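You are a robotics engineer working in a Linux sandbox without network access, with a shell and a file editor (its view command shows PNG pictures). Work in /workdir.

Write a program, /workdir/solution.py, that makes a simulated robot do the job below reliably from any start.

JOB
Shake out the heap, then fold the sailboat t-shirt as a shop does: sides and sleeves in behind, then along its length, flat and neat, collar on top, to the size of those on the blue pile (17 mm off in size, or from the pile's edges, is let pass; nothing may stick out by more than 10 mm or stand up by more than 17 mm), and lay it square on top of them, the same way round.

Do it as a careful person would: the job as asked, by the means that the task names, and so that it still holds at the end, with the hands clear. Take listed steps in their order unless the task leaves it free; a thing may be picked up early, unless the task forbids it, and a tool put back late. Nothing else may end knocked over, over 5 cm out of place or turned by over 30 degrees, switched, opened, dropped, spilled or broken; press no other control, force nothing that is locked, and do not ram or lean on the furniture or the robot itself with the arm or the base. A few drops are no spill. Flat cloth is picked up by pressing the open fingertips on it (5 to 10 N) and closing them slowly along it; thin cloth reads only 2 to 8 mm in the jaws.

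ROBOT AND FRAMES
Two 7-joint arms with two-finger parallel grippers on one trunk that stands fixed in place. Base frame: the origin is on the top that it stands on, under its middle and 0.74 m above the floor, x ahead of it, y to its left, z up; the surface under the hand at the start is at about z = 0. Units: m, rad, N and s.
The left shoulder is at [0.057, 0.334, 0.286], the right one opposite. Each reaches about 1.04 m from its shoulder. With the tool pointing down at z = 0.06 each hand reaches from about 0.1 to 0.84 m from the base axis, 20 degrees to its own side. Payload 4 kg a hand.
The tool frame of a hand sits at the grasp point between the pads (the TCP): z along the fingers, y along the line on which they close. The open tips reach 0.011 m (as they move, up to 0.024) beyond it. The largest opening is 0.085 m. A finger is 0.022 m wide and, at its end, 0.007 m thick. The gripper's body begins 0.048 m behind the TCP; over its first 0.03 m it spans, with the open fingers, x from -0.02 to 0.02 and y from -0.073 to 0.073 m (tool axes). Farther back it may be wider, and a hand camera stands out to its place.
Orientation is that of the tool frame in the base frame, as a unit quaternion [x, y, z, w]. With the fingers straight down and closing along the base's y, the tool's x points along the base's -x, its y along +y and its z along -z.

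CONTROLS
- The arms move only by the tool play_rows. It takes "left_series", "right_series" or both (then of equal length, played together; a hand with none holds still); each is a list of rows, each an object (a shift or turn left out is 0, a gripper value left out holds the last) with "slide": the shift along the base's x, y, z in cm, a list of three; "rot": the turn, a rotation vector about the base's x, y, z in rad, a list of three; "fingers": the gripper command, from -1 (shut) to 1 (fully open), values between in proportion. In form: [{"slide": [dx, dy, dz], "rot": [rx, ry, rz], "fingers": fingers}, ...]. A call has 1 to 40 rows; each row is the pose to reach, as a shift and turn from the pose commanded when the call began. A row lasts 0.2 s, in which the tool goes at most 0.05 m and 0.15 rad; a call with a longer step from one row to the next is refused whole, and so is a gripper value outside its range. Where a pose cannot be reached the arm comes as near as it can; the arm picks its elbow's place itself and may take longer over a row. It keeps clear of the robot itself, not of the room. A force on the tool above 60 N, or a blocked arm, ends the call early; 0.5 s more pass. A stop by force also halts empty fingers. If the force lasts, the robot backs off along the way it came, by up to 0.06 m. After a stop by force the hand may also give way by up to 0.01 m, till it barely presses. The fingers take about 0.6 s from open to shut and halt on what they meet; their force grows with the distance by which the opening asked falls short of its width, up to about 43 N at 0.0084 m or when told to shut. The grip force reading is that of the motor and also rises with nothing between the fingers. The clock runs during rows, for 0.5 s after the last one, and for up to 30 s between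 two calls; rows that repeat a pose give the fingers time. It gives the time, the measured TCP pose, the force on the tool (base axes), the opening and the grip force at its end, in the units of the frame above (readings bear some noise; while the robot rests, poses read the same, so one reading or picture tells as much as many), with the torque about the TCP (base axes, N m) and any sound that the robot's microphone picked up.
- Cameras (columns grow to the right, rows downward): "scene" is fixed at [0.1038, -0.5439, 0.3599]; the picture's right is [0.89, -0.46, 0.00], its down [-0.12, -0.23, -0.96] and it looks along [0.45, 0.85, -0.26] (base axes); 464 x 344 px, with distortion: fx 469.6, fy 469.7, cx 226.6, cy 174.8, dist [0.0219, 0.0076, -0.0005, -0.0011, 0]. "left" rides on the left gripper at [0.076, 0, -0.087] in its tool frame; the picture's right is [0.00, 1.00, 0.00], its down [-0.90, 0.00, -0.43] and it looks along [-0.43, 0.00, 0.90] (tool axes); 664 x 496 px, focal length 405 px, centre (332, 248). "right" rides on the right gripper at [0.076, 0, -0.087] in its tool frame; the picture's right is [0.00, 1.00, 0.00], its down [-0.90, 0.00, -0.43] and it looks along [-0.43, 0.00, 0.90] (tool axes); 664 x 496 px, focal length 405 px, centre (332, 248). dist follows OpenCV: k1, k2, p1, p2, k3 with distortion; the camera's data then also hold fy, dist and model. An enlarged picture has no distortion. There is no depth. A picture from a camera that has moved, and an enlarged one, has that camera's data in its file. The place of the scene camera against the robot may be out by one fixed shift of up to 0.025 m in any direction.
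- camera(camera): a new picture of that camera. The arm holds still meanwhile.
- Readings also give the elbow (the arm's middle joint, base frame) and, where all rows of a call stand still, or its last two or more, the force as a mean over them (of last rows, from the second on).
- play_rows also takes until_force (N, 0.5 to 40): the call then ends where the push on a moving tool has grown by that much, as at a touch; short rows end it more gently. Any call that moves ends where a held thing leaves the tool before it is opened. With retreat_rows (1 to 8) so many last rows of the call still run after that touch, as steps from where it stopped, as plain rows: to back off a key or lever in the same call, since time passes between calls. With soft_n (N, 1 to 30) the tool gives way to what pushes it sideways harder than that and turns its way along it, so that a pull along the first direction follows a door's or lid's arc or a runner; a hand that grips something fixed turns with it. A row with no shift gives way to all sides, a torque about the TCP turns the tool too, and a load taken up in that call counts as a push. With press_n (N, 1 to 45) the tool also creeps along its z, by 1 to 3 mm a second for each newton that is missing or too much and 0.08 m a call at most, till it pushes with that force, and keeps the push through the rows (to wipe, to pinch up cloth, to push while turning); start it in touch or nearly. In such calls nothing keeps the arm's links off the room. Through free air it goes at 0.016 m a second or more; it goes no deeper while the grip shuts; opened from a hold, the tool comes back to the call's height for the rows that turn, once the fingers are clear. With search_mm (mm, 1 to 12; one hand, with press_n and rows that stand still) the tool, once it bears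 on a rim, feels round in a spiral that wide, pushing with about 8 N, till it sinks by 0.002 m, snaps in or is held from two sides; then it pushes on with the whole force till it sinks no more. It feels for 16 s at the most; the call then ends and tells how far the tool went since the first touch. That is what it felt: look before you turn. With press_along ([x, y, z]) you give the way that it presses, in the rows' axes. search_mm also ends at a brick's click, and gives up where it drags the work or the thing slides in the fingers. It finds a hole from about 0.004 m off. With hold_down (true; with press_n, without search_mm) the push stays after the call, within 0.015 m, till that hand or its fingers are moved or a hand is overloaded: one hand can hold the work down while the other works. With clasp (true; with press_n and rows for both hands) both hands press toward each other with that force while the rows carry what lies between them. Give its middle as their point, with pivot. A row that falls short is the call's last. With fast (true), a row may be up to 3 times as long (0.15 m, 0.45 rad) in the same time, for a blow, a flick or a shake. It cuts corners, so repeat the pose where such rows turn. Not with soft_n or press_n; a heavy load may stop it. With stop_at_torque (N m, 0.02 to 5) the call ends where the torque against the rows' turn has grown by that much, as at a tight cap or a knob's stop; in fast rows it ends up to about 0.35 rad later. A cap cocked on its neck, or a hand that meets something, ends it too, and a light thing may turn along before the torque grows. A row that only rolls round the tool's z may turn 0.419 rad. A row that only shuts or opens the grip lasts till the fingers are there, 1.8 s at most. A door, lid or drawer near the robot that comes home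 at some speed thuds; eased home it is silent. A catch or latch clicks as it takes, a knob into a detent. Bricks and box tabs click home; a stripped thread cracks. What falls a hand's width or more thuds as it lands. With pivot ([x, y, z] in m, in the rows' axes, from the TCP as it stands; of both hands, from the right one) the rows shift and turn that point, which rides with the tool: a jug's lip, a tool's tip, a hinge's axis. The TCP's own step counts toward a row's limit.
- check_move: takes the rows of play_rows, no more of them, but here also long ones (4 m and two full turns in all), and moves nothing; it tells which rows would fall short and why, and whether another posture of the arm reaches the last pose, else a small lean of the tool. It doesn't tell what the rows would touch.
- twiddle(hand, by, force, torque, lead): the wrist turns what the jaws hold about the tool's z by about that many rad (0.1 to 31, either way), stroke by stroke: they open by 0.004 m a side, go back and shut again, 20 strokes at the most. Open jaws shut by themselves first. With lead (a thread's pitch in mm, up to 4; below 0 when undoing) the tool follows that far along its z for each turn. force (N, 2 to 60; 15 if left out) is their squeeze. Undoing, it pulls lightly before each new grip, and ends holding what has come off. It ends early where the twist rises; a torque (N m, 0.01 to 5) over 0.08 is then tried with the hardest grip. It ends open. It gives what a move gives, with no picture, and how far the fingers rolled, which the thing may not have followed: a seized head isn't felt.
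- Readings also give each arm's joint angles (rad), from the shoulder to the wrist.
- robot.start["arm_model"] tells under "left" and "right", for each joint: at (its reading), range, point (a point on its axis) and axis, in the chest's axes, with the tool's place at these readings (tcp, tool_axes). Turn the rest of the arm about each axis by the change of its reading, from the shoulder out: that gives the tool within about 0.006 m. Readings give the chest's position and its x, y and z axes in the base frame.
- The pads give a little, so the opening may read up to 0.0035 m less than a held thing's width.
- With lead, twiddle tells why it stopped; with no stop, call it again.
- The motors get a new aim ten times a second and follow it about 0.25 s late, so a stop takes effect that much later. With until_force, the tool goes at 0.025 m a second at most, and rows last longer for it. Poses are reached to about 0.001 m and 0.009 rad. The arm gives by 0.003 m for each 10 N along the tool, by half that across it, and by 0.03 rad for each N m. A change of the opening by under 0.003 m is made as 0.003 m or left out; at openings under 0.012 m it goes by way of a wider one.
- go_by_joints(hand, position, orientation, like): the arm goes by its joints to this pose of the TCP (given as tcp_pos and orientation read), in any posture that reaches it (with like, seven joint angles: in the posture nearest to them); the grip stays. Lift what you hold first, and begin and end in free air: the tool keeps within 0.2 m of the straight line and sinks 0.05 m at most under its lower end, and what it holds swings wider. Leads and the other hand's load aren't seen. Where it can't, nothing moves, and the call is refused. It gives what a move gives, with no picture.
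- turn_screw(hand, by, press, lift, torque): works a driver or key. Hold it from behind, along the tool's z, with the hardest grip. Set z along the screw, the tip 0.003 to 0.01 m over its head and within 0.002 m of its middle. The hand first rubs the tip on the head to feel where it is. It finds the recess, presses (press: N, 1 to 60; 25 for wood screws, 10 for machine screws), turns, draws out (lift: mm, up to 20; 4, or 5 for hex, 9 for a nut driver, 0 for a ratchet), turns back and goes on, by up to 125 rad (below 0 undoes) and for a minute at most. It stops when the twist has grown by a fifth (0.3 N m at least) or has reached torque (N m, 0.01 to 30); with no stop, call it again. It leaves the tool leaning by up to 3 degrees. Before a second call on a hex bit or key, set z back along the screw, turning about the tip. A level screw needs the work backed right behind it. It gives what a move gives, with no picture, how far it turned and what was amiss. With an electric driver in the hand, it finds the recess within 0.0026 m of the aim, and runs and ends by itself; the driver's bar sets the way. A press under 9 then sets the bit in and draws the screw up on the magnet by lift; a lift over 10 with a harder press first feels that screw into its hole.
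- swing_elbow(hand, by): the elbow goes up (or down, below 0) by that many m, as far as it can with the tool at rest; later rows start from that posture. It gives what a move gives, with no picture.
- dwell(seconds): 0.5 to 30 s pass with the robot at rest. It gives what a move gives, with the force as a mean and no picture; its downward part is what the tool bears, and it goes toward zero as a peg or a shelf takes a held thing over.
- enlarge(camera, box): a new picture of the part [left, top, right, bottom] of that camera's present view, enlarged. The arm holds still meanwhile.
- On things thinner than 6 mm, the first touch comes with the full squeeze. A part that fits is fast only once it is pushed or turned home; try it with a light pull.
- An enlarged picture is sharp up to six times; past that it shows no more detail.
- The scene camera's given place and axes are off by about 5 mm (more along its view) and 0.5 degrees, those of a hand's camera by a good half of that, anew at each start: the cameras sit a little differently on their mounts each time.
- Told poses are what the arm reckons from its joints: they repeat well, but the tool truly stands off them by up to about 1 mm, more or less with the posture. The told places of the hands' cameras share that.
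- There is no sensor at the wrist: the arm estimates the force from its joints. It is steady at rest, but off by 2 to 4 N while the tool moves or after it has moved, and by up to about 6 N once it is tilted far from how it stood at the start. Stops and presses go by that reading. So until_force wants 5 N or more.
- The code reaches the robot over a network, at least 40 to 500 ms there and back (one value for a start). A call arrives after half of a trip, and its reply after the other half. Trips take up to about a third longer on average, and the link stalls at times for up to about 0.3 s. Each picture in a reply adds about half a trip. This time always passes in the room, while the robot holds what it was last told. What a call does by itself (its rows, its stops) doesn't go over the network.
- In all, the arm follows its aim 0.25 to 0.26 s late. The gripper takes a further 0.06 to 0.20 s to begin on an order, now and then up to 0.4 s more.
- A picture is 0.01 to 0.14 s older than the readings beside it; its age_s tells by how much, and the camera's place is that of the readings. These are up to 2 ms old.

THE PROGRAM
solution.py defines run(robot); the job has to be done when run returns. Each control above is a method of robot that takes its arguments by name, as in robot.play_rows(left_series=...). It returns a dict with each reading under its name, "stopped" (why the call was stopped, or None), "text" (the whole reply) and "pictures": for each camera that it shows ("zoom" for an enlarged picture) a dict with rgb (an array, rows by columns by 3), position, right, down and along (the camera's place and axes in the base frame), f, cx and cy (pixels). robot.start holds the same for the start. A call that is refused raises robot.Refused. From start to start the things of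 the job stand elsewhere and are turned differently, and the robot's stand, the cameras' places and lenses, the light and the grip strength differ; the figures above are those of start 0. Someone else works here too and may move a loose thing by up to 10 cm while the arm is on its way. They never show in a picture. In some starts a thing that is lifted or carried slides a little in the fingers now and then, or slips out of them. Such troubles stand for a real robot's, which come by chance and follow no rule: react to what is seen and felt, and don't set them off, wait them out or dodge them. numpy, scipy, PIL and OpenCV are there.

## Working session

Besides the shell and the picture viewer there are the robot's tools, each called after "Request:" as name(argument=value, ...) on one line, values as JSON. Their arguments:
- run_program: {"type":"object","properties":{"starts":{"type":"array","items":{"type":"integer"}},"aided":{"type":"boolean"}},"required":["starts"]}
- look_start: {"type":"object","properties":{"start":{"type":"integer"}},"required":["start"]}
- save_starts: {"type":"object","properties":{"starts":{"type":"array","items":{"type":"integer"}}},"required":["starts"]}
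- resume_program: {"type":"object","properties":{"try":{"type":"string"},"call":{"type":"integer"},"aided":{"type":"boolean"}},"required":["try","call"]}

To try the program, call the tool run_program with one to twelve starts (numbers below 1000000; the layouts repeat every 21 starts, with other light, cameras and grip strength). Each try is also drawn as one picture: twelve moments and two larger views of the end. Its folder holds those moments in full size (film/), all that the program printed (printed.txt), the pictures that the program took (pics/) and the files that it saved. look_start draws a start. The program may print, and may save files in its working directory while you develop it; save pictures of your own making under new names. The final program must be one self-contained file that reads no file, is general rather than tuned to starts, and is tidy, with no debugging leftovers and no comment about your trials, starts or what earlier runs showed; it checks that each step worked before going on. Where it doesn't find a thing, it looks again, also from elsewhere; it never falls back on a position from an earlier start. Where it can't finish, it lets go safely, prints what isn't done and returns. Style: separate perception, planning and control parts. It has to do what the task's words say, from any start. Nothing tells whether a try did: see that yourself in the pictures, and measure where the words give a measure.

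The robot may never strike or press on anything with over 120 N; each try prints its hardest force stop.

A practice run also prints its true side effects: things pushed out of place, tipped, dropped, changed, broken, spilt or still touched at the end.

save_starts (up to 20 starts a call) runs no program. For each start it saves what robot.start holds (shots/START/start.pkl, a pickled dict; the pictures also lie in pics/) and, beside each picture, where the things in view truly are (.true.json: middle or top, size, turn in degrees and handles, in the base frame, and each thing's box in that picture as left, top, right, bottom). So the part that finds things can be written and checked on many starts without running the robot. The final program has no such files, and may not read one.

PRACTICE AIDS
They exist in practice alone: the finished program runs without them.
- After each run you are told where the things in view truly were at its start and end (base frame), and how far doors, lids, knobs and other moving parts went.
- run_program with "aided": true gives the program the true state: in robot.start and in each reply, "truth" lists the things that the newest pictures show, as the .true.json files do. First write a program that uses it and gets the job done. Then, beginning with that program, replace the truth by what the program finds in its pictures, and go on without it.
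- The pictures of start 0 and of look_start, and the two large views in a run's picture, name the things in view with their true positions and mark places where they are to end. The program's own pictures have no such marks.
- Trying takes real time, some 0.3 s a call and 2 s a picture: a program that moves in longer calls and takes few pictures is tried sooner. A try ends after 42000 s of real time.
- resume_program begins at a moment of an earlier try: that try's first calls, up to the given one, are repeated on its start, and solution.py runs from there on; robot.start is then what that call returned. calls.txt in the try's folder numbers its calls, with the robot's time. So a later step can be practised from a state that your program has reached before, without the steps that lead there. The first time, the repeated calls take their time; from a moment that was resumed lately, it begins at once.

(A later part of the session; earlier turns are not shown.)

```bash
cd /workdir; cat src/f_job.py
```

```text
# ----------------------------------------------------------------------------
# The job
# ----------------------------------------------------------------------------

SIDE_OUT, SIDE_IN = 0.019, 0.028  # how far a folded side may lie outside and inside its line
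TOLERANCE = 0.017
FOLD_TRIES = 2


def flat_area(body):
    """The outline within which the shirt lies when it is spread."""
    return on_shirt(body, *mirrored(np.array([[0.19, -0.025], [0.275, 0.28], [0.2, 0.39], [0.06, 0.47]])).T)


def square_round(points, margin):
    """The corners of a rectangle that holds the points with a margin."""
    centre, sides, degrees = cv2.minAreaRect(points.astype(np.float32))
    return Box(centre, np.radians(degrees), sides[1], sides[0]).corners(margin)


def sight_points(outline, z=0.0):
    return np.pad(dense(outline, 0.12), ((0, 0), (0, 1)), constant_values=z)


class Job:
    def __init__(self, robot):
        self.space = Space()
        self.arms = Arms(robot, self.space)
        self.table = self.site = self.cloth = self.doubted = self.home = None
        self.way_back = []
        self.stacked = False
        self.lowest = 0.14

    def survey(self):
        """Finds the table, and returns views of all of it."""
        arms = self.arms
        sides = dict(zip(HANDS, (1, -1)))
        near = {hand: pose([0.40, 0.17 * side], 0.43, 0.0) for hand, side in sides.items()}
        far = {hand: pose([0.46, 0.17 * side], 0.44, -side * (np.pi - 0.15), [-0.2, 0.0]) for hand, side in sides.items()}
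        views = []
        for station in (near, far):
            arms.travel(station, FULL_OPENING, 0.2)
            views += [arms.picture(hand) for hand in HANDS]
        arms.wood = arms.wood or {hand: view.wood_colour() for hand, view in zip(HANDS, views)}
        if any(colour is None for colour in arms.wood.values()):
            raise Failure("the table was not found")
        for hand, view in zip(HANDS * 2, views):
            view.balance(arms.wood[hand])
        self.table = self.space.table = self.table or Table(views)
        return views

    def find_pile(self, views=()):
        """Measures the pile from above: where the views show it, else where it was, else wherever it is found."""
        for attempt in range(4):
            top = max((pile_top(view, 0.03)[0] for view in views), key=area_of, default=None)
            if top is None:
                outline = self.space.pile.corners(0.04)
            elif area_of(top) > 0.008:
                outline = square_round(outline_of(top), 0.045 + 0.02 * attempt)
            else:
                views = self.survey()
                continue
            views = self.arms.look_twice(sight_points(outline, 0.03), 0.38 + 0.03 * attempt, self.lowest)
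            pile = fit_pile(views)
            if pile is not None:
                self.space.pile = pile
                return
        raise Failure("the pile was not found")

    def whereabouts(self, cloths):
        """An outline round the shirt as it was seen; the whole table is searched if it was not."""
        if not any(cloth.found for cloth in cloths):
            cloths = [Cloth(view, self.table, self.space.pile) for view in self.survey()]
        cloth = max(cloths, key=lambda cloth: (cloth.found and cloth.whole, cloth.area))
        if not cloth.found:
            raise Failure("the shirt was not found")
        return square_round(cloth.outline, 0.03 if cloth.whole else 0.07)

    def see(self, outline, height=0.48, z=0.004, pair=False):
        """Looks at the shirt where it should lie, and again wherever that does not show all of it."""
        for _ in range(3):
            views = self.arms.look(sight_points(outline), height, pair, self.lowest)
            cloths = [Cloth(view, self.table, self.space.pile, z) for view in views]
            if all(cloth.whole for cloth in cloths):
                break
            outline = self.whereabouts(cloths)
        if not cloths[0].found:
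            raise Failure("the shirt was not found")
        self.cloth = cloths[0]
        return cloths

    def approach(self, steps):
        """Brings the open hands above the grips of the best of the steps; gives it, its move, grips and pinch.

        A way on which the arms fall short in mid-air is taken only if there is no other.
        """
        def hover(step, move, grips):
            pinch = {hand: step.pinch(grip, move[hand][0]) for hand, grip in grips.items()}
            self.arms.make_ready({hand: np.vstack([raised(touching(*grip, step.opening), 0.045), move[hand]])
                                  for hand, grip in pinch.items()}, step.opening, self.lowest)
            return step, move, grips, pinch

        makeshifts = []
        for way in ways_to_do(self.space, list(steps)):
            with contextlib.suppress(Blocked):
                ready = hover(*way)
                short = self.arms.shortfalls(way[1])
                if not short.any():
                    return ready
                if not short[0] and not short[-2]:
                    makeshifts.append((short.mean(), way))
        if not makeshifts:
            raise Blocked("the arms cannot make the move")
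        return hover(*min(makeshifts, key=lambda makeshift: makeshift[0])[1])

    def has_moved(self, grips):
        """Whether the hands, above their grips, see the cloth elsewhere than it was, and no new look has ruled that out."""
        if self.doubted and self.cloth.lies_like(self.doubted):
            return False
        changes = np.array([self.cloth.changes(self.arms.picture(hand).balance(self.arms.wood[hand]), grip.place)
                            for hand, grip in grips.items()])
        self.doubted = self.cloth if changes[:, 0].max() > 0.5 or changes[:, 1].min() > 0.7 else None
        return self.doubted is not None

    def perform(self, steps):
        """Pinches the cloth, follows the paths of the best of the steps and lets go; gives that step if it was done."""
        step, move, grips, pinch = self.approach(steps)
        if self.has_moved(grips):
            return None
        holding = {hand: path[:-1] for hand, path in move.items()}
        try:
            self.arms.touch(pinch, step.opening)
            if step.thickness is None:
                self.arms.draw(holding, step.pace)
                return step
            done = self.arms.pinch(pinch, step.opening, step.thickness) and self.arms.carry(holding, step.pace, step.shake)
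        except Blocked as trouble:
            self.back_off(trouble)
            return None
        self.arms.release(move, 0.028 if done and not step.shake else 0.04)
        return step if done else None

    def back_off(self, trouble):
        """Lets go after a move was blocked, and keeps more room from then on."""
        print(f"Backing off: {trouble}.")
        self.arms.let_go()
        self.space.margin = min(self.space.margin + 0.01, 0.04)

    def insist(self, steps, outline, height, z):
        """Performs one of the steps that a function plans; where that fails, looks and plans again with a deeper grip."""
        for deeper in (0.0, 0.005, 0.01):
            if self.perform(steps(deeper)):
                return
            self.see(outline, height, z)
        raise Failure("the cloth could not be picked up")

    def shake_out(self, outline):
        """Takes the heap by its far ends, where the sleeves tend to lie, and shakes it out; gives how it then lies."""
        self.lowest = 0.14
        for _ in range(4):
            heap = footprint(self.see(outline, 0.42, pair=True))
            step = self.perform(shake_outs(self.space, end_grips(self.space, heap, far_ends(heap)), self.site, 0.195, 0.30))
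            if step:
                return shaken_lie(step)
            outline = square_round(self.cloth.outline, 0.05)
        raise Failure("the heap could not be picked up")

    def open_out(self, lie):
        """Hangs the shirt from the corners of one end, so that the folds in the rest fall open; gives how it then lies."""
        self.lowest = 0.14
        grips = end_grips(self.space, self.cloth.mask, rear_corners(self.cloth, lie.way), lie.ground)
        half = np.linalg.norm(grips[0].place - grips[1].place) / 2
        step = self.perform(shake_outs(self.space, grips, self.site, half, 0.36))
        return shaken_lie(step) if step else lie

    def spread(self, lie):
        """Lays the shirt out by its hem until it lies flat on its front, and gives its body."""
        for _ in range(8):
            cloth, = self.see(lie.outline, z=lie.ground + (0.012 if lie.ground else 0.004))
            hem = find_hem(cloth)
            if hem is None:
                lie = self.open_out(lie)
                continue
            self.lowest = 0.08
            corners, up = hem
            body = fit_body(cloth, bearing(up))
            in_place = np.abs(body.corners() - self.site.corners()).max() < 0.06
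            if in_place and not cloth.face_up and lies_flat(cloth, body):
                return body
            try:
                if self.perform(hem_lay(corners, up if cloth.face_up else -up, self.site, skews) for skews in SKEWS):
                    lie = Lie(flat_area(self.site), -self.site.up)
            except Blocked:
                lie = self.open_out(Lie(lie.outline, -up))
        raise Failure("the shirt would not lie flat")

    def fold_side(self, body, side, line, sleeve_z, area, height):
        """Folds one side and its sleeve in over the back, and brings in whatever then still sticks out."""
        self.insist(lambda deeper: side_folds(side_holds(self.cloth, body, side, deeper), body, side, line, sleeve_z),
                    flat_area(body), 0.48, 0.004)
        for tucks_left in (2, 1, 0):
            self.see(area, height, 0.008)
            least, tip, excess = side_edge(self.cloth, body, side, line[1])
            if least < line.mean() - SIDE_IN:
                break
            if excess < SIDE_OUT:
                return
            if tucks_left:
                self.perform(tucks(self.cloth, tip, excess, side * body.right))
        raise Misfolded("a side is not folded in", Lie(area, side * body.right))

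    def slide(self, body, folded):
        """Where the second side is cramped, draws the shirt away from it; gives the body as it then lies."""
        distance, before = slide_distance(self.space, body, folded), self.cloth
        if not distance:
            return body
        self.perform(slides(body, folded, distance))
        self.see(flat_area(body), 0.48, 0.008)
        return moved_body(body, before, self.cloth)

    def fold_sides(self, body):
        """Folds both sides in, and gives the strip that is left."""
        pile, side = self.space.pile, easier_side(self.space, body)
        self.fold_side(body, side, fold_line(pile), 0.016, flat_area(body), 0.48)
        body = self.slide(body, side)
        line = second_fold_line(self.cloth, body, side, pile)
        self.fold_side(body, -side, line, 0.022, Box(body.centre, body.angle, 0.26, 0.48).corners(), 0.4)
        return fit_box(self.cloth.mask, body.angle)

    def fold_length(self, strip):
        """Folds the collar end over the hem, and gives the packet."""
        self.insist(lambda deeper: length_folds(*shoulders(self.cloth, strip), strip, self.space.pile, deeper),
                    strip.corners(0.04), 0.4, 0.008)
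        self.find_pile()
        area = Box(strip.at(0.0, -0.15), strip.angle, 0.27, 0.32).corners()
        self.see(area, 0.34, 0.016)
        packet, pile = fit_box(self.cloth.mask, strip.angle + np.pi), self.space.pile
        droop = max(0.0, -self.table.inside(packet.at(0.0, pile.length - packet.length / 2)))
        misfit = max(abs(packet.length - pile.length) - droop, abs(packet.width - pile.width))
        if not self.cloth.face_up or misfit > 0.03:
            raise Misfolded("the shirt is not folded to the size of the pile", Lie(area, strip.up))
        return packet

    def inspect(self):
        pile = self.space.pile
        return Stack(self.arms.look_twice(sight_points(pile.corners(0.04), pile.height), 0.36, self.lowest), self.table, pile)

    def begin_stroke(self, options):
        """Brings a hand to the start of the best of the strokes that it can make, and gives that move."""
        for _, move in options[:5]:
            with contextlib.suppress(Blocked):
                self.arms.make_ready(move, FULL_OPENING, max(self.lowest, self.space.pile.height + 0.05))
                if not self.arms.shortfalls(move).any():
                    return move
        raise Blocked("the arms cannot get at the pile")

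    def nudge(self, stack):
        """Draws the shirt nearer to the middle of the pile."""
        move = self.begin_stroke(nudges(self.space, stack))
        self.arms.follow({hand: path[1:2] for hand, path in move.items()}, 0.02)
        self.arms.draw({hand: path[1:3] for hand, path in move.items()}, 0.008)

    def pat_down(self, places, top):
        move = self.space.fit(pats(places, top + 0.005))[0][1]
        self.arms.make_ready(move, 0.02, self.lowest)
        self.arms.pat(move)

    def neaten(self):
        """Draws the shirt square on the pile and pats down what stands up; gives how it then lies."""
        stack = self.inspect()
        for limit in (0.009, 0.011, 0.013, 0.015):
            if stack.lies_off(limit) and stack.cloth.face_up:
                with contextlib.suppress(Blocked):
                    self.nudge(stack)
                stack = self.inspect()
        for least in (0.008, 0.011):
            if stack.bumps(least):
                with contextlib.suppress(Blocked):
                    self.pat_down(stack.bumps(least), stack.top)
                stack = self.inspect()
        return stack

    def stack(self, packet):
        """Lays the packet on the pile, collar on top."""
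        def steps(deeper):
            box = fit_box(self.cloth.mask, packet.angle)
            return stackings(fold_holds(self.cloth, box, deeper), box, pile)

        pile = self.space.pile
        self.lowest = pile.height + 0.08
        self.insist(steps, packet.corners(0.045), 0.34, 0.016)
        self.stacked = True
        stack = self.neaten()
        text = "the shirt is on the pile, but " + " and ".join(stack.faults(TOLERANCE))
        if stack.faults(TOLERANCE + 0.003):
            raise Misfolded(text, Lie(pile.corners(0.05), -pile.up, pile.height + 0.005))
        if stack.faults(TOLERANCE):
            raise Failure(text)

    def push_pile(self, goal):
        """Pushes the pile towards a place, along the one of its axes that leads nearest to it."""
        pile = self.space.pile
        shift = max((axis * (axis @ (goal - pile.centre)) for axis in (self.home.right, self.home.up)), key=np.linalg.norm)
        move = self.begin_stroke(pushes(self.space, shift))
        try:
            self.arms.follow({hand: path[1:] for hand, path in move.items()}, 0.02, regardless=True)
        except Blocked as trouble:
            self.back_off(trouble)
        self.space.pile = pile.shifted(shift)

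    def make_room(self, heap):
        """Chooses where to fold; where the pile leaves too little room, it is pushed aside for the time being."""
        self.home = self.space.pile
        for shift in choose_route(self.space, heap):
            self.way_back.insert(0, self.space.pile.centre)
            self.push_pile(self.space.pile.centre + shift)
            self.find_pile()
        self.site = choose_site(self.space)[1]

    def find_stack(self):
        """Measures where the pile is from the shirt that lies on it."""
        pile = self.space.pile
        view, = self.arms.look(sight_points(pile.corners(0.05), pile.height), 0.4, False, self.lowest)
        cloth = Cloth(view, self.table, self.home, self.home.height + 0.017)
        if not cloth.whole:
            raise Failure("the shirt was not seen on the pile")
        box = fit_box(cloth.mask, pile.angle)
        self.space.pile = Box(box.centre, box.angle, pile.width, pile.length, pile.height)

    def put_pile_back(self):
        """Pushes the pile back the way it came, if it was pushed aside."""
        if self.stacked:
            self.space.pile = copy.copy(self.space.pile)
            self.space.pile.height += STACKED
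        for goal in self.way_back + self.way_back[-1:] * 2:
            if np.linalg.norm(goal - self.space.pile.centre) > 0.025:
                self.push_pile(goal)
                if self.stacked:
                    self.find_stack()
                else:
                    self.find_pile()
        if self.way_back and np.linalg.norm(self.home.centre - self.space.pile.centre) > 0.04:
            raise Failure("the pile is not back in its place")

    def fold_and_stack(self):
        views = self.survey()
        self.find_pile(views)
        cloths = [Cloth(view, self.table, self.space.pile) for view in views]
        outline = self.whereabouts(cloths)
        heap = footprint(cloths)
        self.make_room(outline_of(heap) if heap.any() else dense(outline))
        lie = self.shake_out(outline)
        for tries_left in range(FOLD_TRIES - 1, -1, -1):
            self.stacked = False
            try:
                return self.stack(self.fold_length(self.fold_sides(self.spread(lie))))
            except Misfolded as trouble:
                if not tries_left:
                    raise
                print(f"Starting again: {trouble}.")
                lie = trouble.lie


def run(robot):
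    job, undone = Job(robot), []
    for part in (job.fold_and_stack, job.put_pile_back):
        try:
            part()
        except (Failure, robot.Refused) as trouble:
            job.arms.let_go()
            undone.append(str(trouble))
    print(f"Not done: {'; '.join(undone)}." if undone else "The shirt lies folded on the pile.")
```

```bash
cd /workdir; cat src/a_base.py src/b_perception.py
```

```text
import contextlib
import copy
import itertools
import re

import cv2
import numpy as np
from scipy import ndimage, spatial, stats
from scipy.sparse import csgraph
from scipy.spatial.transform import Rotation

HANDS = ("left", "right")
OTHER = {"left": "right", "right": "left"}
UP = np.array([0.0, 0.0, 1.0])


class Failure(Exception):
    """A step did not work; the text says what."""


class Blocked(Failure):
    """The arms cannot make a move."""


class Slipped(Failure):
    """The cloth has left a hand."""


class Misfolded(Failure):
    """The shirt has to be opened again, from the way it now lies."""

    def __init__(self, text, lie):
        super().__init__(text)
        self.lie = lie


def unit(v):
    v = np.asarray(v, float)
    return v / max(np.linalg.norm(v), 1e-9)


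def along(angle):
    return np.array([np.cos(angle), np.sin(angle)])


def bearing(v):
    return float(np.arctan2(v[1], v[0]))


def left_of(v):
    return np.array([-v[1], v[0]])


def rotated(v, angle):
    return np.cos(angle) * v + np.sin(angle) * left_of(v)


def wrap(angle):
    return (angle + np.pi) % (2 * np.pi) - np.pi


# ----------------------------------------------------------------------------
# The robot's geometry
#
# A hand's pose is [x, y, z, heading, lean x, lean y]: the place of the shut
# fingertips, the direction in which the hand camera stands out, and the tilt
# (rad) that moves the wrist that way from straight above the tips.
# ----------------------------------------------------------------------------

SHOULDER = {"left": np.array([0.06, 0.33, 0.286]), "right": np.array([0.06, -0.33, 0.286])}
UPPER_ARM, FOREARM, WRIST_TO_TCP, TCP_TO_TIP = 0.4208, 0.3143, 0.3095, 0.024
FULL_OPENING = 0.085
HANDY_PLACE = np.array([0.45, 0.0])  # where both hands work most freely
CAMERA_PLACE = np.array([0.076, 0.0, -0.087])
CAMERA_AXES = np.array([[0.0, 1.0, 0.0], [-0.903, 0.0, -0.43], [-0.43, 0.0, 0.903]])
# Balls that cover a hand: x, y, z in the tool frame, and radius.
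HAND_BALLS = np.array([
    [0, 0, 0.005, 0.022], [0, 0.04, -0.008, 0.016], [0, -0.04, -0.008, 0.016],
    [0, 0.035, -0.05, 0.028], [0, -0.035, -0.05, 0.028],
    [0, 0, -0.10, 0.045], [0.078, 0, -0.095, 0.035], [-0.036, 0, -0.105, 0.027], [0, 0, -0.16, 0.05],
    [0.056, 0.025, -0.156, 0.026], [0.056, -0.025, -0.156, 0.026],
    [0, 0, -0.235, 0.048], [0, 0, -WRIST_TO_TCP, 0.06]])


def pose(xy, z, heading, lean=(0.0, 0.0)):
    return np.array([xy[0], xy[1], z, heading, lean[0], lean[1]], float)


def tool_frames(poses):
    """TCP positions and orientation matrices of an array of poses."""
    poses = np.atleast_2d(poses)
    c, s, zero = np.cos(poses[:, 3]), np.sin(poses[:, 3]), np.zeros(len(poses))
    upright = np.stack([c, s, zero, s, -c, zero, zero, zero, zero - 1], 1).reshape(-1, 3, 3)
    axes = Rotation.from_rotvec(np.stack([-poses[:, 5], poses[:, 4], zero], 1)).as_matrix() @ upright
    return poses[:, :3] - TCP_TO_TIP * axes[:, :, 2], axes


def pose_of(tcp, axes, near_heading):
    """The pose of a tool frame, with the heading unwound to lie near the one given."""
    back = -axes[:, 2]
    lean = unit(back[:2]) * np.arccos(np.clip(back[2], -1, 1))
    x_axis = Rotation.from_rotvec([lean[1], -lean[0], 0]).apply(axes[:, 0])
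    heading = near_heading + wrap(bearing(x_axis) - near_heading)
    return np.r_[tcp + TCP_TO_TIP * axes[:, 2], heading, lean]


class Postures:
    """An arm's elbow-up postures at an array of poses."""

    def __init__(self, hand, poses):
        poses = np.atleast_2d(poses)
        self.hand, shoulder = hand, SHOULDER[hand]
        self.tcp, self.axes = tool_frames(poses)
        self.wrist = self.tcp - WRIST_TO_TCP * self.axes[:, :, 2]
        reach = self.wrist - shoulder
        span = np.linalg.norm(reach, axis=1)
        self.azimuth = np.arctan2(reach[:, 1], reach[:, 0])
        out = np.stack([np.cos(self.azimuth), np.sin(self.azimuth), 0 * span], 1)
        spread = np.arccos(np.clip((UPPER_ARM ** 2 + span ** 2 - FOREARM ** 2) / (2 * UPPER_ARM * span), -1, 1))
        self.pitch = np.arccos(reach[:, 2] / span) - spread
        self.bend = np.arccos(np.clip((span ** 2 - UPPER_ARM ** 2 - FOREARM ** 2) / (2 * UPPER_ARM * FOREARM), -1, 1))
        self.elbow = shoulder + UPPER_ARM * (np.sin(self.pitch)[:, None] * out + np.cos(self.pitch)[:, None] * UP)
        slope = (self.pitch + self.bend)[:, None]
        across = np.cross(UP, out)
        forearm = np.stack([np.cos(slope) * out - np.sin(slope) * UP, across,
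                            np.sin(slope) * out + np.cos(slope) * UP], 1)
        local = forearm @ self.axes
        self.twist = np.arctan2(local[:, 1, 2], local[:, 0, 2])
        self.flex = np.arccos(np.clip(local[:, 2, 2], -1, 1))
        plain_roll = poses[:, 3] - self.azimuth
        self.roll = plain_roll + wrap(np.arctan2(local[:, 2, 1], local[:, 2, 0]) - plain_roll)
        # Room left to the nearest limit, in metres; a radian counts as 0.2 m.
        self.slack = np.min([span - 0.25, 0.724 - span, 0.2 * (2.0 - self.flex), 0.2 * (self.flex - 0.2),
                             0.2 * (2.85 - np.abs(self.roll)), 0.2 * (2.4 - np.abs(self.azimuth)),
                             0.2 * (2.0 - np.abs(self.twist)), 0.1 * (self.pitch - 0.1)], axis=0)

    def joints(self):
        """Joint angles of the first posture."""
        side = -1 if self.hand == "left" else 1
        return [float(a[0]) for a in (side * self.azimuth, self.pitch, 0 * self.pitch, self.bend,
                                      -side * self.twist, self.flex, side * self.roll)]

    def balls(self):
        """Centres (pose, ball, xyz) and radii of balls that cover the hand, then the arm."""
        hand = self.tcp[:, None] + np.einsum("nij,kj->nki", self.axes, HAND_BALLS[:, :3])
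        shoulder = SHOULDER[self.hand]
        arm = [self.wrist + t * (self.elbow - self.wrist) for t in (0.25, 0.5, 0.75, 1.0)]
        arm += [shoulder + t * (self.elbow - shoulder) for t in (0.75, 0.5, 0.25)]
        return np.concatenate([hand, np.stack(arm, 1)], 1), np.r_[HAND_BALLS[:, 3], [0.055] * len(arm)]


# ----------------------------------------------------------------------------
# Perception
#
# Pictures are redrawn as maps seen from straight above, and colours are read
# as log ratios against the table's wood, which takes out light and colour cast.
# ----------------------------------------------------------------------------

CELL = 0.002
MAP_ORIGIN = np.array([-0.06, -0.76])
MAP_SIZE = (540, 760)
BLUE_GREY, BLUE_CLOTH, BLUE_DEEP = 0.27, 0.68, 0.97
RELIEF_BIAS, ROUNDED_EDGE, SHADED_RIM = 0.003, 0.011, 0.006
SHIRT_WIDTH, SHIRT_LENGTH = 0.32, 0.44


def to_cell(xy):
    return (np.asarray(xy)[..., :2] - MAP_ORIGIN) / CELL


def to_world(cell):
    return np.asarray(cell) * CELL + MAP_ORIGIN


def disc(radius):
    n = 2 * int(round(radius / CELL)) + 1
    return cv2.getStructuringElement(cv2.MORPH_ELLIPSE, (n, n))


def opened(mask, radius):
    return cv2.morphologyEx(mask.astype(np.uint8), cv2.MORPH_OPEN, disc(radius)) > 0


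def closed(mask, radius):
    return cv2.morphologyEx(mask.astype(np.uint8), cv2.MORPH_CLOSE, disc(radius)) > 0


def grown(mask, radius):
    return cv2.dilate(mask.astype(np.uint8), disc(radius)) > 0


def largest_part(mask):
    count, labels, sizes, _ = cv2.connectedComponentsWithStats(mask.astype(np.uint8), connectivity=4)
    if count < 2:
        return np.zeros(mask.shape, bool)
    return labels == 1 + np.argmax(sizes[1:, cv2.CC_STAT_AREA])


def polygon_mask(points):
    mask = np.zeros(MAP_SIZE[::-1], np.uint8)
    cv2.fillPoly(mask, [np.round(to_cell(points) * 16).astype(np.int32)], 1, shift=4)
    return mask > 0


def area_of(mask):
    return mask.sum() * CELL ** 2


def points_of(mask):
    return to_world(np.argwhere(mask)[:, ::-1])


def outline_of(mask):
    """The outer border of a mask, counterclockwise."""
    contours, _ = cv2.findContours(mask.astype(np.uint8), cv2.RETR_EXTERNAL, cv2.CHAIN_APPROX_NONE)
    contour = max(contours, key=cv2.contourArea)
    return to_world(contour[::1 if cv2.contourArea(contour, True) > 0 else -1, 0])


def read_map(values, xy):
    """A map's values at points, interpolated."""
    cell = to_cell(xy)
    return ndimage.map_coordinates(values.astype(np.float32, copy=False), [cell[..., 1], cell[..., 0]], order=1)


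def clear_of_fingers(x, y):
    """Whether a hand camera's ray (right and down, per unit depth) passes the open fingers."""
    return (y < 0.16) | ((np.abs(x) < 0.28) & (y < 0.55))


class View:
    """A hand camera's picture: blueness, greenness and brightness against the table."""

    def __init__(self, picture):
        self.f, self.centre = picture["f"], np.array([picture["cx"], picture["cy"]])
        self.place = np.array(picture["position"], float)
        self.axes = np.array([picture["right"], picture["down"], picture["along"]], float)
        self.lens = np.array([[self.f, 0, self.centre[0]], [0, picture.get("fy", self.f), self.centre[1]], [0, 0, 1]])
        rgb = np.asarray(picture["rgb"], np.float32)
        if picture.get("dist") is not None:
            rgb = cv2.undistort(rgb, self.lens, np.array(picture["dist"], float))
        red, green, blue = cv2.split(np.log(cv2.GaussianBlur(rgb, (0, 0), 0.8) + 1))
        rows, columns = np.indices(red.shape)
        free = clear_of_fingers((columns - self.centre[0]) / self.f, (rows - self.centre[1]) / self.f)
        self.layers = np.dstack([blue - red, green - 0.6 * red - 0.4 * blue, green, free]).astype(np.float32)
        weave = (red + green + blue - cv2.GaussianBlur(red + green + blue, (0, 0), 5)) / 3
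        self.weave = free * weave / np.sqrt(cv2.GaussianBlur(weave ** 2, (0, 0), 5) + 2e-5)

    def wood_colour(self):
        """The colour of the table between the arms, or None if too little of it shows."""
        blue, green, bright, seen = self.from_above()
        near = seen & polygon_mask(np.array([[0.07, -0.25], [0.33, -0.25], [0.33, 0.25], [0.07, 0.25]]))
        if area_of(near) < 0.02:
            return None
        near &= blue < np.percentile(blue[near], 10) + 0.15
        return np.array([np.median(layer[near]) for layer in (blue, green, bright)], np.float32)

    def balance(self, wood):
        self.layers[:, :, :3] -= wood
        return self

    def redrawn(self, layers, origin, cell, size, height):
        plane = np.column_stack([[cell, 0, 0], [0, cell, 0], np.r_[origin, height] - self.place])
        return cv2.warpPerspective(layers, self.lens @ self.axes @ plane, size, flags=cv2.INTER_LINEAR | cv2.WARP_INVERSE_MAP)

    def from_above(self, height=0.0):
        """Maps of blueness, greenness, brightness and what is in view, for a level plane."""
        step = self.f * CELL / (self.place[2] - height)
        layers = cv2.GaussianBlur(self.layers, (0, 0), 0.35 * step) if step > 1.8 else self.layers
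        blue, green, bright, seen = cv2.split(self.redrawn(layers, MAP_ORIGIN, CELL, MAP_SIZE, height))
        return blue, green, bright, seen > 0.99

    def cast(self, xy, height, onto=0.0):
        """Where points at a height appear in the map of another plane."""
        return self.place[:2] + (xy - self.place[:2]) * (self.place[2] - onto) / (self.place[2] - height)


class Table:
    """The table top: its edges, and which of them have a wall behind."""

    def __init__(self, views):
        votes = {kind: np.zeros(MAP_SIZE[::-1], np.int16) for kind in ("wood", "cloth", "grey", "other")}
        for view in views:
            blue, green, _, seen = view.from_above()
            wood = (blue < BLUE_GREY) & (cv2.GaussianBlur(green, (0, 0), 2) > -0.028)
            grey = (blue >= BLUE_GREY) & (blue < BLUE_CLOTH)
            cloth = blue >= BLUE_CLOTH
            for kind, mask in (("wood", wood), ("cloth", cloth), ("grey", grey), ("other", ~(wood | grey | cloth))):
                votes[kind] += mask & seen
        wood = opened(votes["wood"] > votes["other"], 0.012)
        top = largest_part(wood | grown(opened(votes["cloth"] > 0, 0.012), 0.01)) & wood
        if area_of(top) < 0.1:
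            raise Failure("the table was not found")
        hull = cv2.convexHull(to_cell(outline_of(closed(top, 0.03) | top)).astype(np.float32))
        hull = cv2.convexHull(np.vstack([hull[:, 0], to_cell(points_of(top)[::50])]).astype(np.float32))
        self.corners = to_world(cv2.approxPolyDP(hull, 0.006 / CELL, True)[:, 0].astype(float))
        self.mask = polygon_mask(self.corners)
        edges, walls = [], []
        for a, b in zip(self.corners, np.roll(self.corners, -1, 0)):
            outward = -left_of(unit(b - a))
            edges.append(np.r_[outward, outward @ a])
            beyond = np.linspace(a, b, 40) + 0.04 * outward
            grey, other = (read_map(votes[kind], beyond).sum() for kind in ("grey", "other"))
            if np.linalg.norm(b - a) > 0.3 and outward[0] > -0.5 and grey > 2 * other + 15:
                walls.append(edges[-1])
        self.edges, self.walls = np.array(edges), np.array(walls).reshape(-1, 3)

    def inside(self, xy):
        """Distance of points from the nearest edge, negative off the table."""
        return np.min(self.edges[:, 2] - xy[..., :2] @ self.edges[:, :2].T, axis=-1)


class Box:
    """A rectangle in the plane with a collar end: x runs across it and y towards the collar."""

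    def __init__(self, centre, angle, width, length, height=0.0):
        self.centre, self.angle = np.asarray(centre, float), angle
        self.width, self.length, self.height = width, length, height
        self.up = along(angle)
        self.right = -left_of(self.up)

    def at(self, x, y):
        return self.centre + np.multiply.outer(x, self.right) + np.multiply.outer(y, self.up)

    def local(self, xy):
        d = np.asarray(xy)[..., :2] - self.centre
        return np.stack([d @ self.right, d @ self.up], -1)

    def shifted(self, shift):
        return Box(self.centre + shift, self.angle, self.width, self.length, self.height)

    def corners(self, margin=0.0):
        x, y = self.width / 2 + margin, self.length / 2 + margin
        return self.at(np.array([x, -x, -x, x]), np.array([y, y, -y, -y]))

    def distance(self, xy):
        """Distance of points from the rectangle, negative within it."""
        d = np.abs(self.local(xy)) - [self.width / 2, self.length / 2]
        return np.linalg.norm(np.maximum(d, 0), axis=-1) + np.minimum(d.max(-1), 0)


def fit_box(mask, near_angle):
    """The rectangle round a folded shirt, with its axis midway between the two long sides."""
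    border, angle = outline_of(mask), near_angle
    for _ in range(3):
        box = Box(border.mean(0), angle, 0, 0)
        x, y = box.local(border).T
        middle = np.abs(y - (y.max() + y.min()) / 2) < 0.33 * np.ptp(y)
        slopes = [np.polyfit(y[middle & side], x[middle & side], 1)[0] for side in (x < 0, x > 0)]
        angle -= np.arctan(np.mean(slopes))
    box = Box(box.centre, angle, 0, 0)
    local = box.local(border)
    low, high = local.min(0) - CELL / 2, local.max(0) + CELL / 2
    return Box(box.at(*(low + high) / 2), angle, *(high - low))


def relief(views, places):
    """The surface's height at places, from where the weave matches in two views; NaN where it does not."""
    origin, cell, heights = places.min(0) - 0.01, 0.001, np.arange(0.0, 0.11, 0.001)
    columns, rows = np.round((places - origin) / cell).astype(int).T
    size = (int(columns.max()) + 10, int(rows.max()) + 10)
    matches = []
    for height in heights:
        a, b = (view.redrawn(view.weave, origin, cell, size, height) for view in views)
        ab, aa, bb = (cv2.GaussianBlur(product, (0, 0), 4)[rows, columns] for product in (a * b, a * a, b * b))
        matches.append(ab / np.sqrt(aa * bb + 1e-3))
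    best, found = np.max(matches, axis=0), heights[np.argmax(matches, axis=0)]
    rival = np.where(np.abs(heights[:, None] - found) > 0.008, matches, 0.0).max(0)
    return np.where((best > 0.6) & (best > rival + 0.12), found, np.nan)


def one_surface(places, heights):
    """The places and heights that hang together, without the false matches that float apart from them."""
    points = np.column_stack([places, 2 * heights])[np.isfinite(heights)]
    tree = spatial.cKDTree(points)
    labels = csgraph.connected_components(tree.sparse_distance_matrix(tree, 0.009), directed=False)[1]
    points = points[labels == np.bincount(labels).argmax()]
    return points[:, :2], points[:, 2] / 2


def pile_top(view, height):
    """The pale shirt on top of the pile, and whether all of it is in view."""
    blue, _, bright, seen = view.from_above(height)
    pale = seen & (blue > BLUE_CLOTH) & (blue < BLUE_DEEP)
    core = largest_part(opened(pale, 0.012))
    if area_of(core) < 0.008:
        return core, False
    edge = seen & (blue > 0.45) & (blue < BLUE_DEEP) & (bright > np.median(bright[core]) - 0.4)
    top = ndimage.binary_fill_holes(largest_part(opened(edge & grown(core, 0.012), 0.004)))
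    return top, bool(seen[grown(top, 0.006)].all())


def fit_pile(views):
    """The pile as a Box, from two views of it from above; None if they do not show it whole."""
    top, whole = pile_top(views[0], 0.03)
    if not whole or area_of(top) < 0.02:
        return None
    heights = relief(views, points_of(~grown(~top, 0.025))[::7])
    if np.isfinite(heights).mean() < 0.2:
        return None
    height = float(np.nanmedian(heights)) + RELIEF_BIAS
    top, _ = pile_top(views[0], height - ROUNDED_EDGE)
    _, sides, degrees = cv2.minAreaRect(to_cell(outline_of(top)).astype(np.float32))
    box = fit_box(top, np.radians(degrees + (90 if sides[0] < sides[1] else 0)))
    y = box.local(points_of(top))[:, 1]
    collar_ahead = np.sum(y > box.length / 2 - 0.02) < np.sum(y < 0.02 - box.length / 2)
    return Box(box.centre, wrap(box.angle + (0 if collar_ahead else np.pi)),
               box.width + SHADED_RIM, box.length + SHADED_RIM, height)


class Cloth:
    """The shirt as one view shows it: its silhouette on a level plane, and its print."""

    def __init__(self, view, table, pile, height=0.004):
        self.height = height
        self.blue, green, self.bright, seen = view.from_above(height)
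        on_pile = height > pile.height
        rim, lowest = (pile.corners(), pile.height / 2) if on_pile else (pile.corners(0.019), 0.0)
        shadow = np.vstack([view.cast(rim, z, height) for z in (lowest, pile.height)])
        behind_pile = polygon_mask(cv2.convexHull(shadow.astype(np.float32))[:, 0])
        self.seen = seen.copy()
        seen &= grown(table.mask, 0.05)
        deep = seen & (self.blue > BLUE_DEEP)
        core = opened(deep & ~behind_pile, 0.008) | opened(deep, 0.024)
        lit = self.bright > (np.median(self.bright[core]) if core.any() else 0.0) - 0.45
        bluish = seen & (self.blue > 0.6)
        enclosed = grown(ndimage.binary_fill_holes(bluish) & ~bluish, 0.004) & on_pile
        sure = opened(deep & lit | enclosed, 0.006)
        plain = np.where(behind_pile, sure, bluish)
        if on_pile:
            plain = sure | plain & lit & grown(sure, 0.008)
        vivid = seen & ((green < -0.15) | ((self.blue < -0.4) & (green > 0.08)))
        body = opened(plain | vivid & grown(core, 0.04), 0.002) & (grown(core, 0.04) | behind_pile)
        body = largest_part(opened(closed(body, 0.006), 0.003))
        self.mask = ndimage.binary_fill_holes(body)
        self.print = opened(self.mask & vivid, 0.002)
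        self.area = area_of(self.mask)
        self.found = self.area > 0.008
        self.face_up = area_of(self.print) > 0.0004
        self.whole = False
        if self.found:
            self.whole = bool(self.seen[grown(self.mask, 0.006)].all())
            self.outline = outline_of(self.mask)
            self.centre = points_of(self.mask).mean(0)

    def edge(self, start, direction, farthest=0.4):
        """How far the cloth reaches from a point on it in a direction."""
        steps = np.arange(0, farthest, 0.001)
        off = np.flatnonzero(read_map(self.mask, start + steps[:, None] * direction) < 0.5)
        return steps[off[0]] if len(off) else farthest

    def inside_edge(self, start, direction, inset):
        """The point that lies inset from the cloth's edge, on the way from start in a direction."""
        return start + (self.edge(start, direction) - inset) * direction

    def reaches(self, frame, side, heights):
        """How far the cloth reaches from a frame's middle line to one side, at heights along it."""
        return np.array([self.edge(frame.at(0.0, y), side * frame.right) for y in heights])

    def lies_like(self, other):
        return (self.mask & other.mask).sum() > 0.85 * (self.mask | other.mask).sum()

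    def changes(self, view, place):
        """Round a place: the share of the cloth that a close view no longer shows, and of the bare top now covered."""
        blue, _, _, seen = view.from_above(self.height)
        near = seen & polygon_mask(place + 0.04 * along(np.arange(12) * np.pi / 6).T)
        cloth, bare = near & ~grown(~self.mask, 0.006), near & ~grown(self.mask, 0.006)
        return (blue[cloth] < 0.6).sum() / (cloth.sum() + 10), (blue[bare] > BLUE_DEEP).sum() / (bare.sum() + 10)


def footprint(cloths):
    """What lies on the table in all views, without the parts that only stand in the way of one."""
    mask = np.ones(MAP_SIZE[::-1], bool)
    for cloth in cloths:
        mask &= cloth.mask | ~cloth.seen
    return largest_part(opened(mask & np.any([cloth.mask for cloth in cloths], axis=0), 0.004))


def far_ends(mask):
    """The two points of a shape that lie farthest apart."""
    border = outline_of(mask)
    distances = np.linalg.norm(border[:, None] - border, axis=-1)
    return border[list(np.unravel_index(np.argmax(distances), distances.shape))]


def spot_near(mask, point, inset):
    """The middle of the cloth around a point of its border, moved to lie inset from that point."""
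    cloth = points_of(mask)
    middle = cloth[np.linalg.norm(cloth - point, axis=1) < 0.05].mean(0)
    return point + inset * unit(middle - point)


def corner_of(cloth, direction, inset):
    """The point of the cloth that lies farthest in a direction, moved inwards by inset."""
    reach = cloth.outline @ unit(direction)
    return cloth.outline[reach > reach.max() - 0.002].mean(0) - inset * unit(direction)


def rear_corners(cloth, way):
    """The corners of the cloth's rear edge, seen along a way; of a strip that runs that way, those of a long side."""
    across = left_of(way)
    if np.ptp(cloth.outline @ across) < 0.75 * SHIRT_WIDTH < 0.7 * np.ptp(cloth.outline @ way):
        way, across = across * np.sign(across @ (cloth.centre - HANDY_PLACE)), way
    return [corner_of(cloth, side * across - way, 0.0) for side in (1, -1)]


def find_hem(cloth):
    """A straight edge as wide as the shirt, with square corners: those corners and the way from it into the cloth."""
    found = []
    for angle in np.radians(np.arange(0, 360, 10)):
        up = along(angle)
        right, left = (corner_of(cloth, side * left_of(up) - up, 0.0) for side in (-1, 1))
        width = np.linalg.norm(right - left)
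        frame = Box((right + left) / 2, bearing(left_of(right - left)), 0, 0)
        if abs(wrap(frame.angle - angle)) > 0.15 or not SHIRT_WIDTH - 0.06 < width < SHIRT_WIDTH + 0.03:
            continue
        hem = [cloth.edge(frame.at(x, 0.05), -frame.up) - 0.05 for x in np.linspace(-0.11, 0.11, 9)]
        sides = np.array([cloth.reaches(frame, side, (0.04, 0.07, 0.1)) for side in (1, -1)]) - width / 2
        found.append((np.abs(hem).mean() + 0.5 * np.abs(sides).mean(), frame))
    misfit, frame = min(found, key=lambda item: item[0], default=(1.0, None))
    if misfit > 0.031:
        return None
    return [corner_of(cloth, side * frame.right - frame.up, 0.008) for side in (1, -1)], frame.up


def fit_body(cloth, near_angle, straight=0.19):
    """A shirt that lies flat, as a Box from hem to collar; its sides are straight up to that far from the hem."""
    angle = near_angle
    for _ in range(4):
        frame = Box(cloth.centre, angle, 0, 0)
        x, y = frame.local(cloth.outline).T
        hem = np.median(y[(np.abs(x) < 0.07) & (y < 0)])
        heights = hem + np.linspace(0.03, straight, 17)
        right, left = (cloth.reaches(frame, side, heights) for side in (1, -1))
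        angle -= np.arctan(stats.theilslopes((right - left) / 2, heights)[0])
    middle = np.median(right - left) / 2
    top = y[np.abs(x - middle) < 0.08].max()
    return Box(frame.at(middle, (hem + top) / 2), frame.angle, np.median(right + left), top - hem + CELL)


def moved_body(body, before, after):
    """Where the body is once the shirt has been drawn along, from the cloth as it was seen before and after."""
    old, new = (fit_body(cloth, body.angle) for cloth in (before, after))
    return Box(new.at(*old.local(body.centre)), body.angle + new.angle - old.angle, body.width, body.length)


def lies_flat(cloth, body):
    """Whether the silhouette is that of the whole body, with the collar in the middle."""
    tops = [cloth.edge(body.at(x, 0.0), body.up) - body.length / 2 for x in (-0.11, 0.11)]
    chest = [cloth.reaches(body, side, (0.0, 0.06, 0.12)).min() for side in (1, -1)]
    return (abs(body.width - SHIRT_WIDTH) < 0.02 and abs(body.length - SHIRT_LENGTH) < 0.022
            and min(tops) > -0.06 and abs(tops[0] - tops[1]) < 0.022 and min(chest) > 0.14)


def side_edge(cloth, body, side, half):
    """Of a folded side: its least reach, and the point that sticks out most beyond half or its own line, and how far."""
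    heights = np.linspace(-0.19, 0.15, 18)
    reaches = cloth.reaches(body, side, heights)
    slope, offset = stats.theilslopes(reaches, heights, method="joint")[:2]
    x, y = body.local(cloth.outline).T
    excess = side * x - np.minimum(half, offset + slope * y)
    return reaches.min(), cloth.outline[excess.argmax()], excess.max()


class Stack:
    """The shirt on the pile, from two views: how far its edges lie beyond the pile's, and how high its parts stand."""

    def __init__(self, views, table, pile):
        cloths = [Cloth(view, table, pile, pile.height + 0.017) for view in views]
        self.cloth = cloths[0]
        if not self.cloth.found:
            raise Failure("the shirt was not seen on the pile")
        outlines = [pile.local(cloth.outline).T for cloth in cloths if cloth is self.cloth or cloth.whole]
        extents = np.mean([[x.max(), -x.min(), y.max(), -y.min()] for x, y in outlines], axis=0)
        self.overhang = extents - np.repeat([pile.width, pile.length], 2) / 2
        self.offset = (self.overhang[::2] - self.overhang[1::2]) / 2
        self.skew = wrap(fit_box(self.cloth.mask, pile.angle).angle - pile.angle)
        places = points_of(~grown(~self.cloth.mask, 0.008))[::3]
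        self.places, heights = one_surface(places, relief(views, places))
        near = spatial.cKDTree(self.places).query(self.places, 12)[1]
        self.top = np.median(heights)
        self.rise = np.median(heights[near], axis=1) - self.top

    def bumps(self, least):
        """The highest place that rises by more than least, and the next one a hand's width from it."""
        high = self.places[np.argsort(-self.rise)[:np.sum(self.rise > least)]]
        return [*high[:1], *high[np.linalg.norm(high - high[:1], axis=1) > 0.11][:1]]

    def lies_off(self, limit):
        """Whether an edge is off by more than a limit, and would be better with the shirt moved."""
        return np.abs(self.overhang).max() > limit and (np.linalg.norm(self.offset) > 0.005 or abs(self.skew) > 0.06)

    def faults(self, limit):
        """What is amiss by more than a limit, in words."""
        size = self.overhang.reshape(2, 2).sum(1)
        checks = {"the print is not on top": not self.cloth.face_up,
                  "it is not the size of the pile": np.abs(size).max() > limit,
                  "it is not square on the pile": np.abs(self.overhang).max() > limit,
                  "a part of it stands up": self.rise.max() > limit}
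        return [fault for fault, found in checks.items() if found]
```

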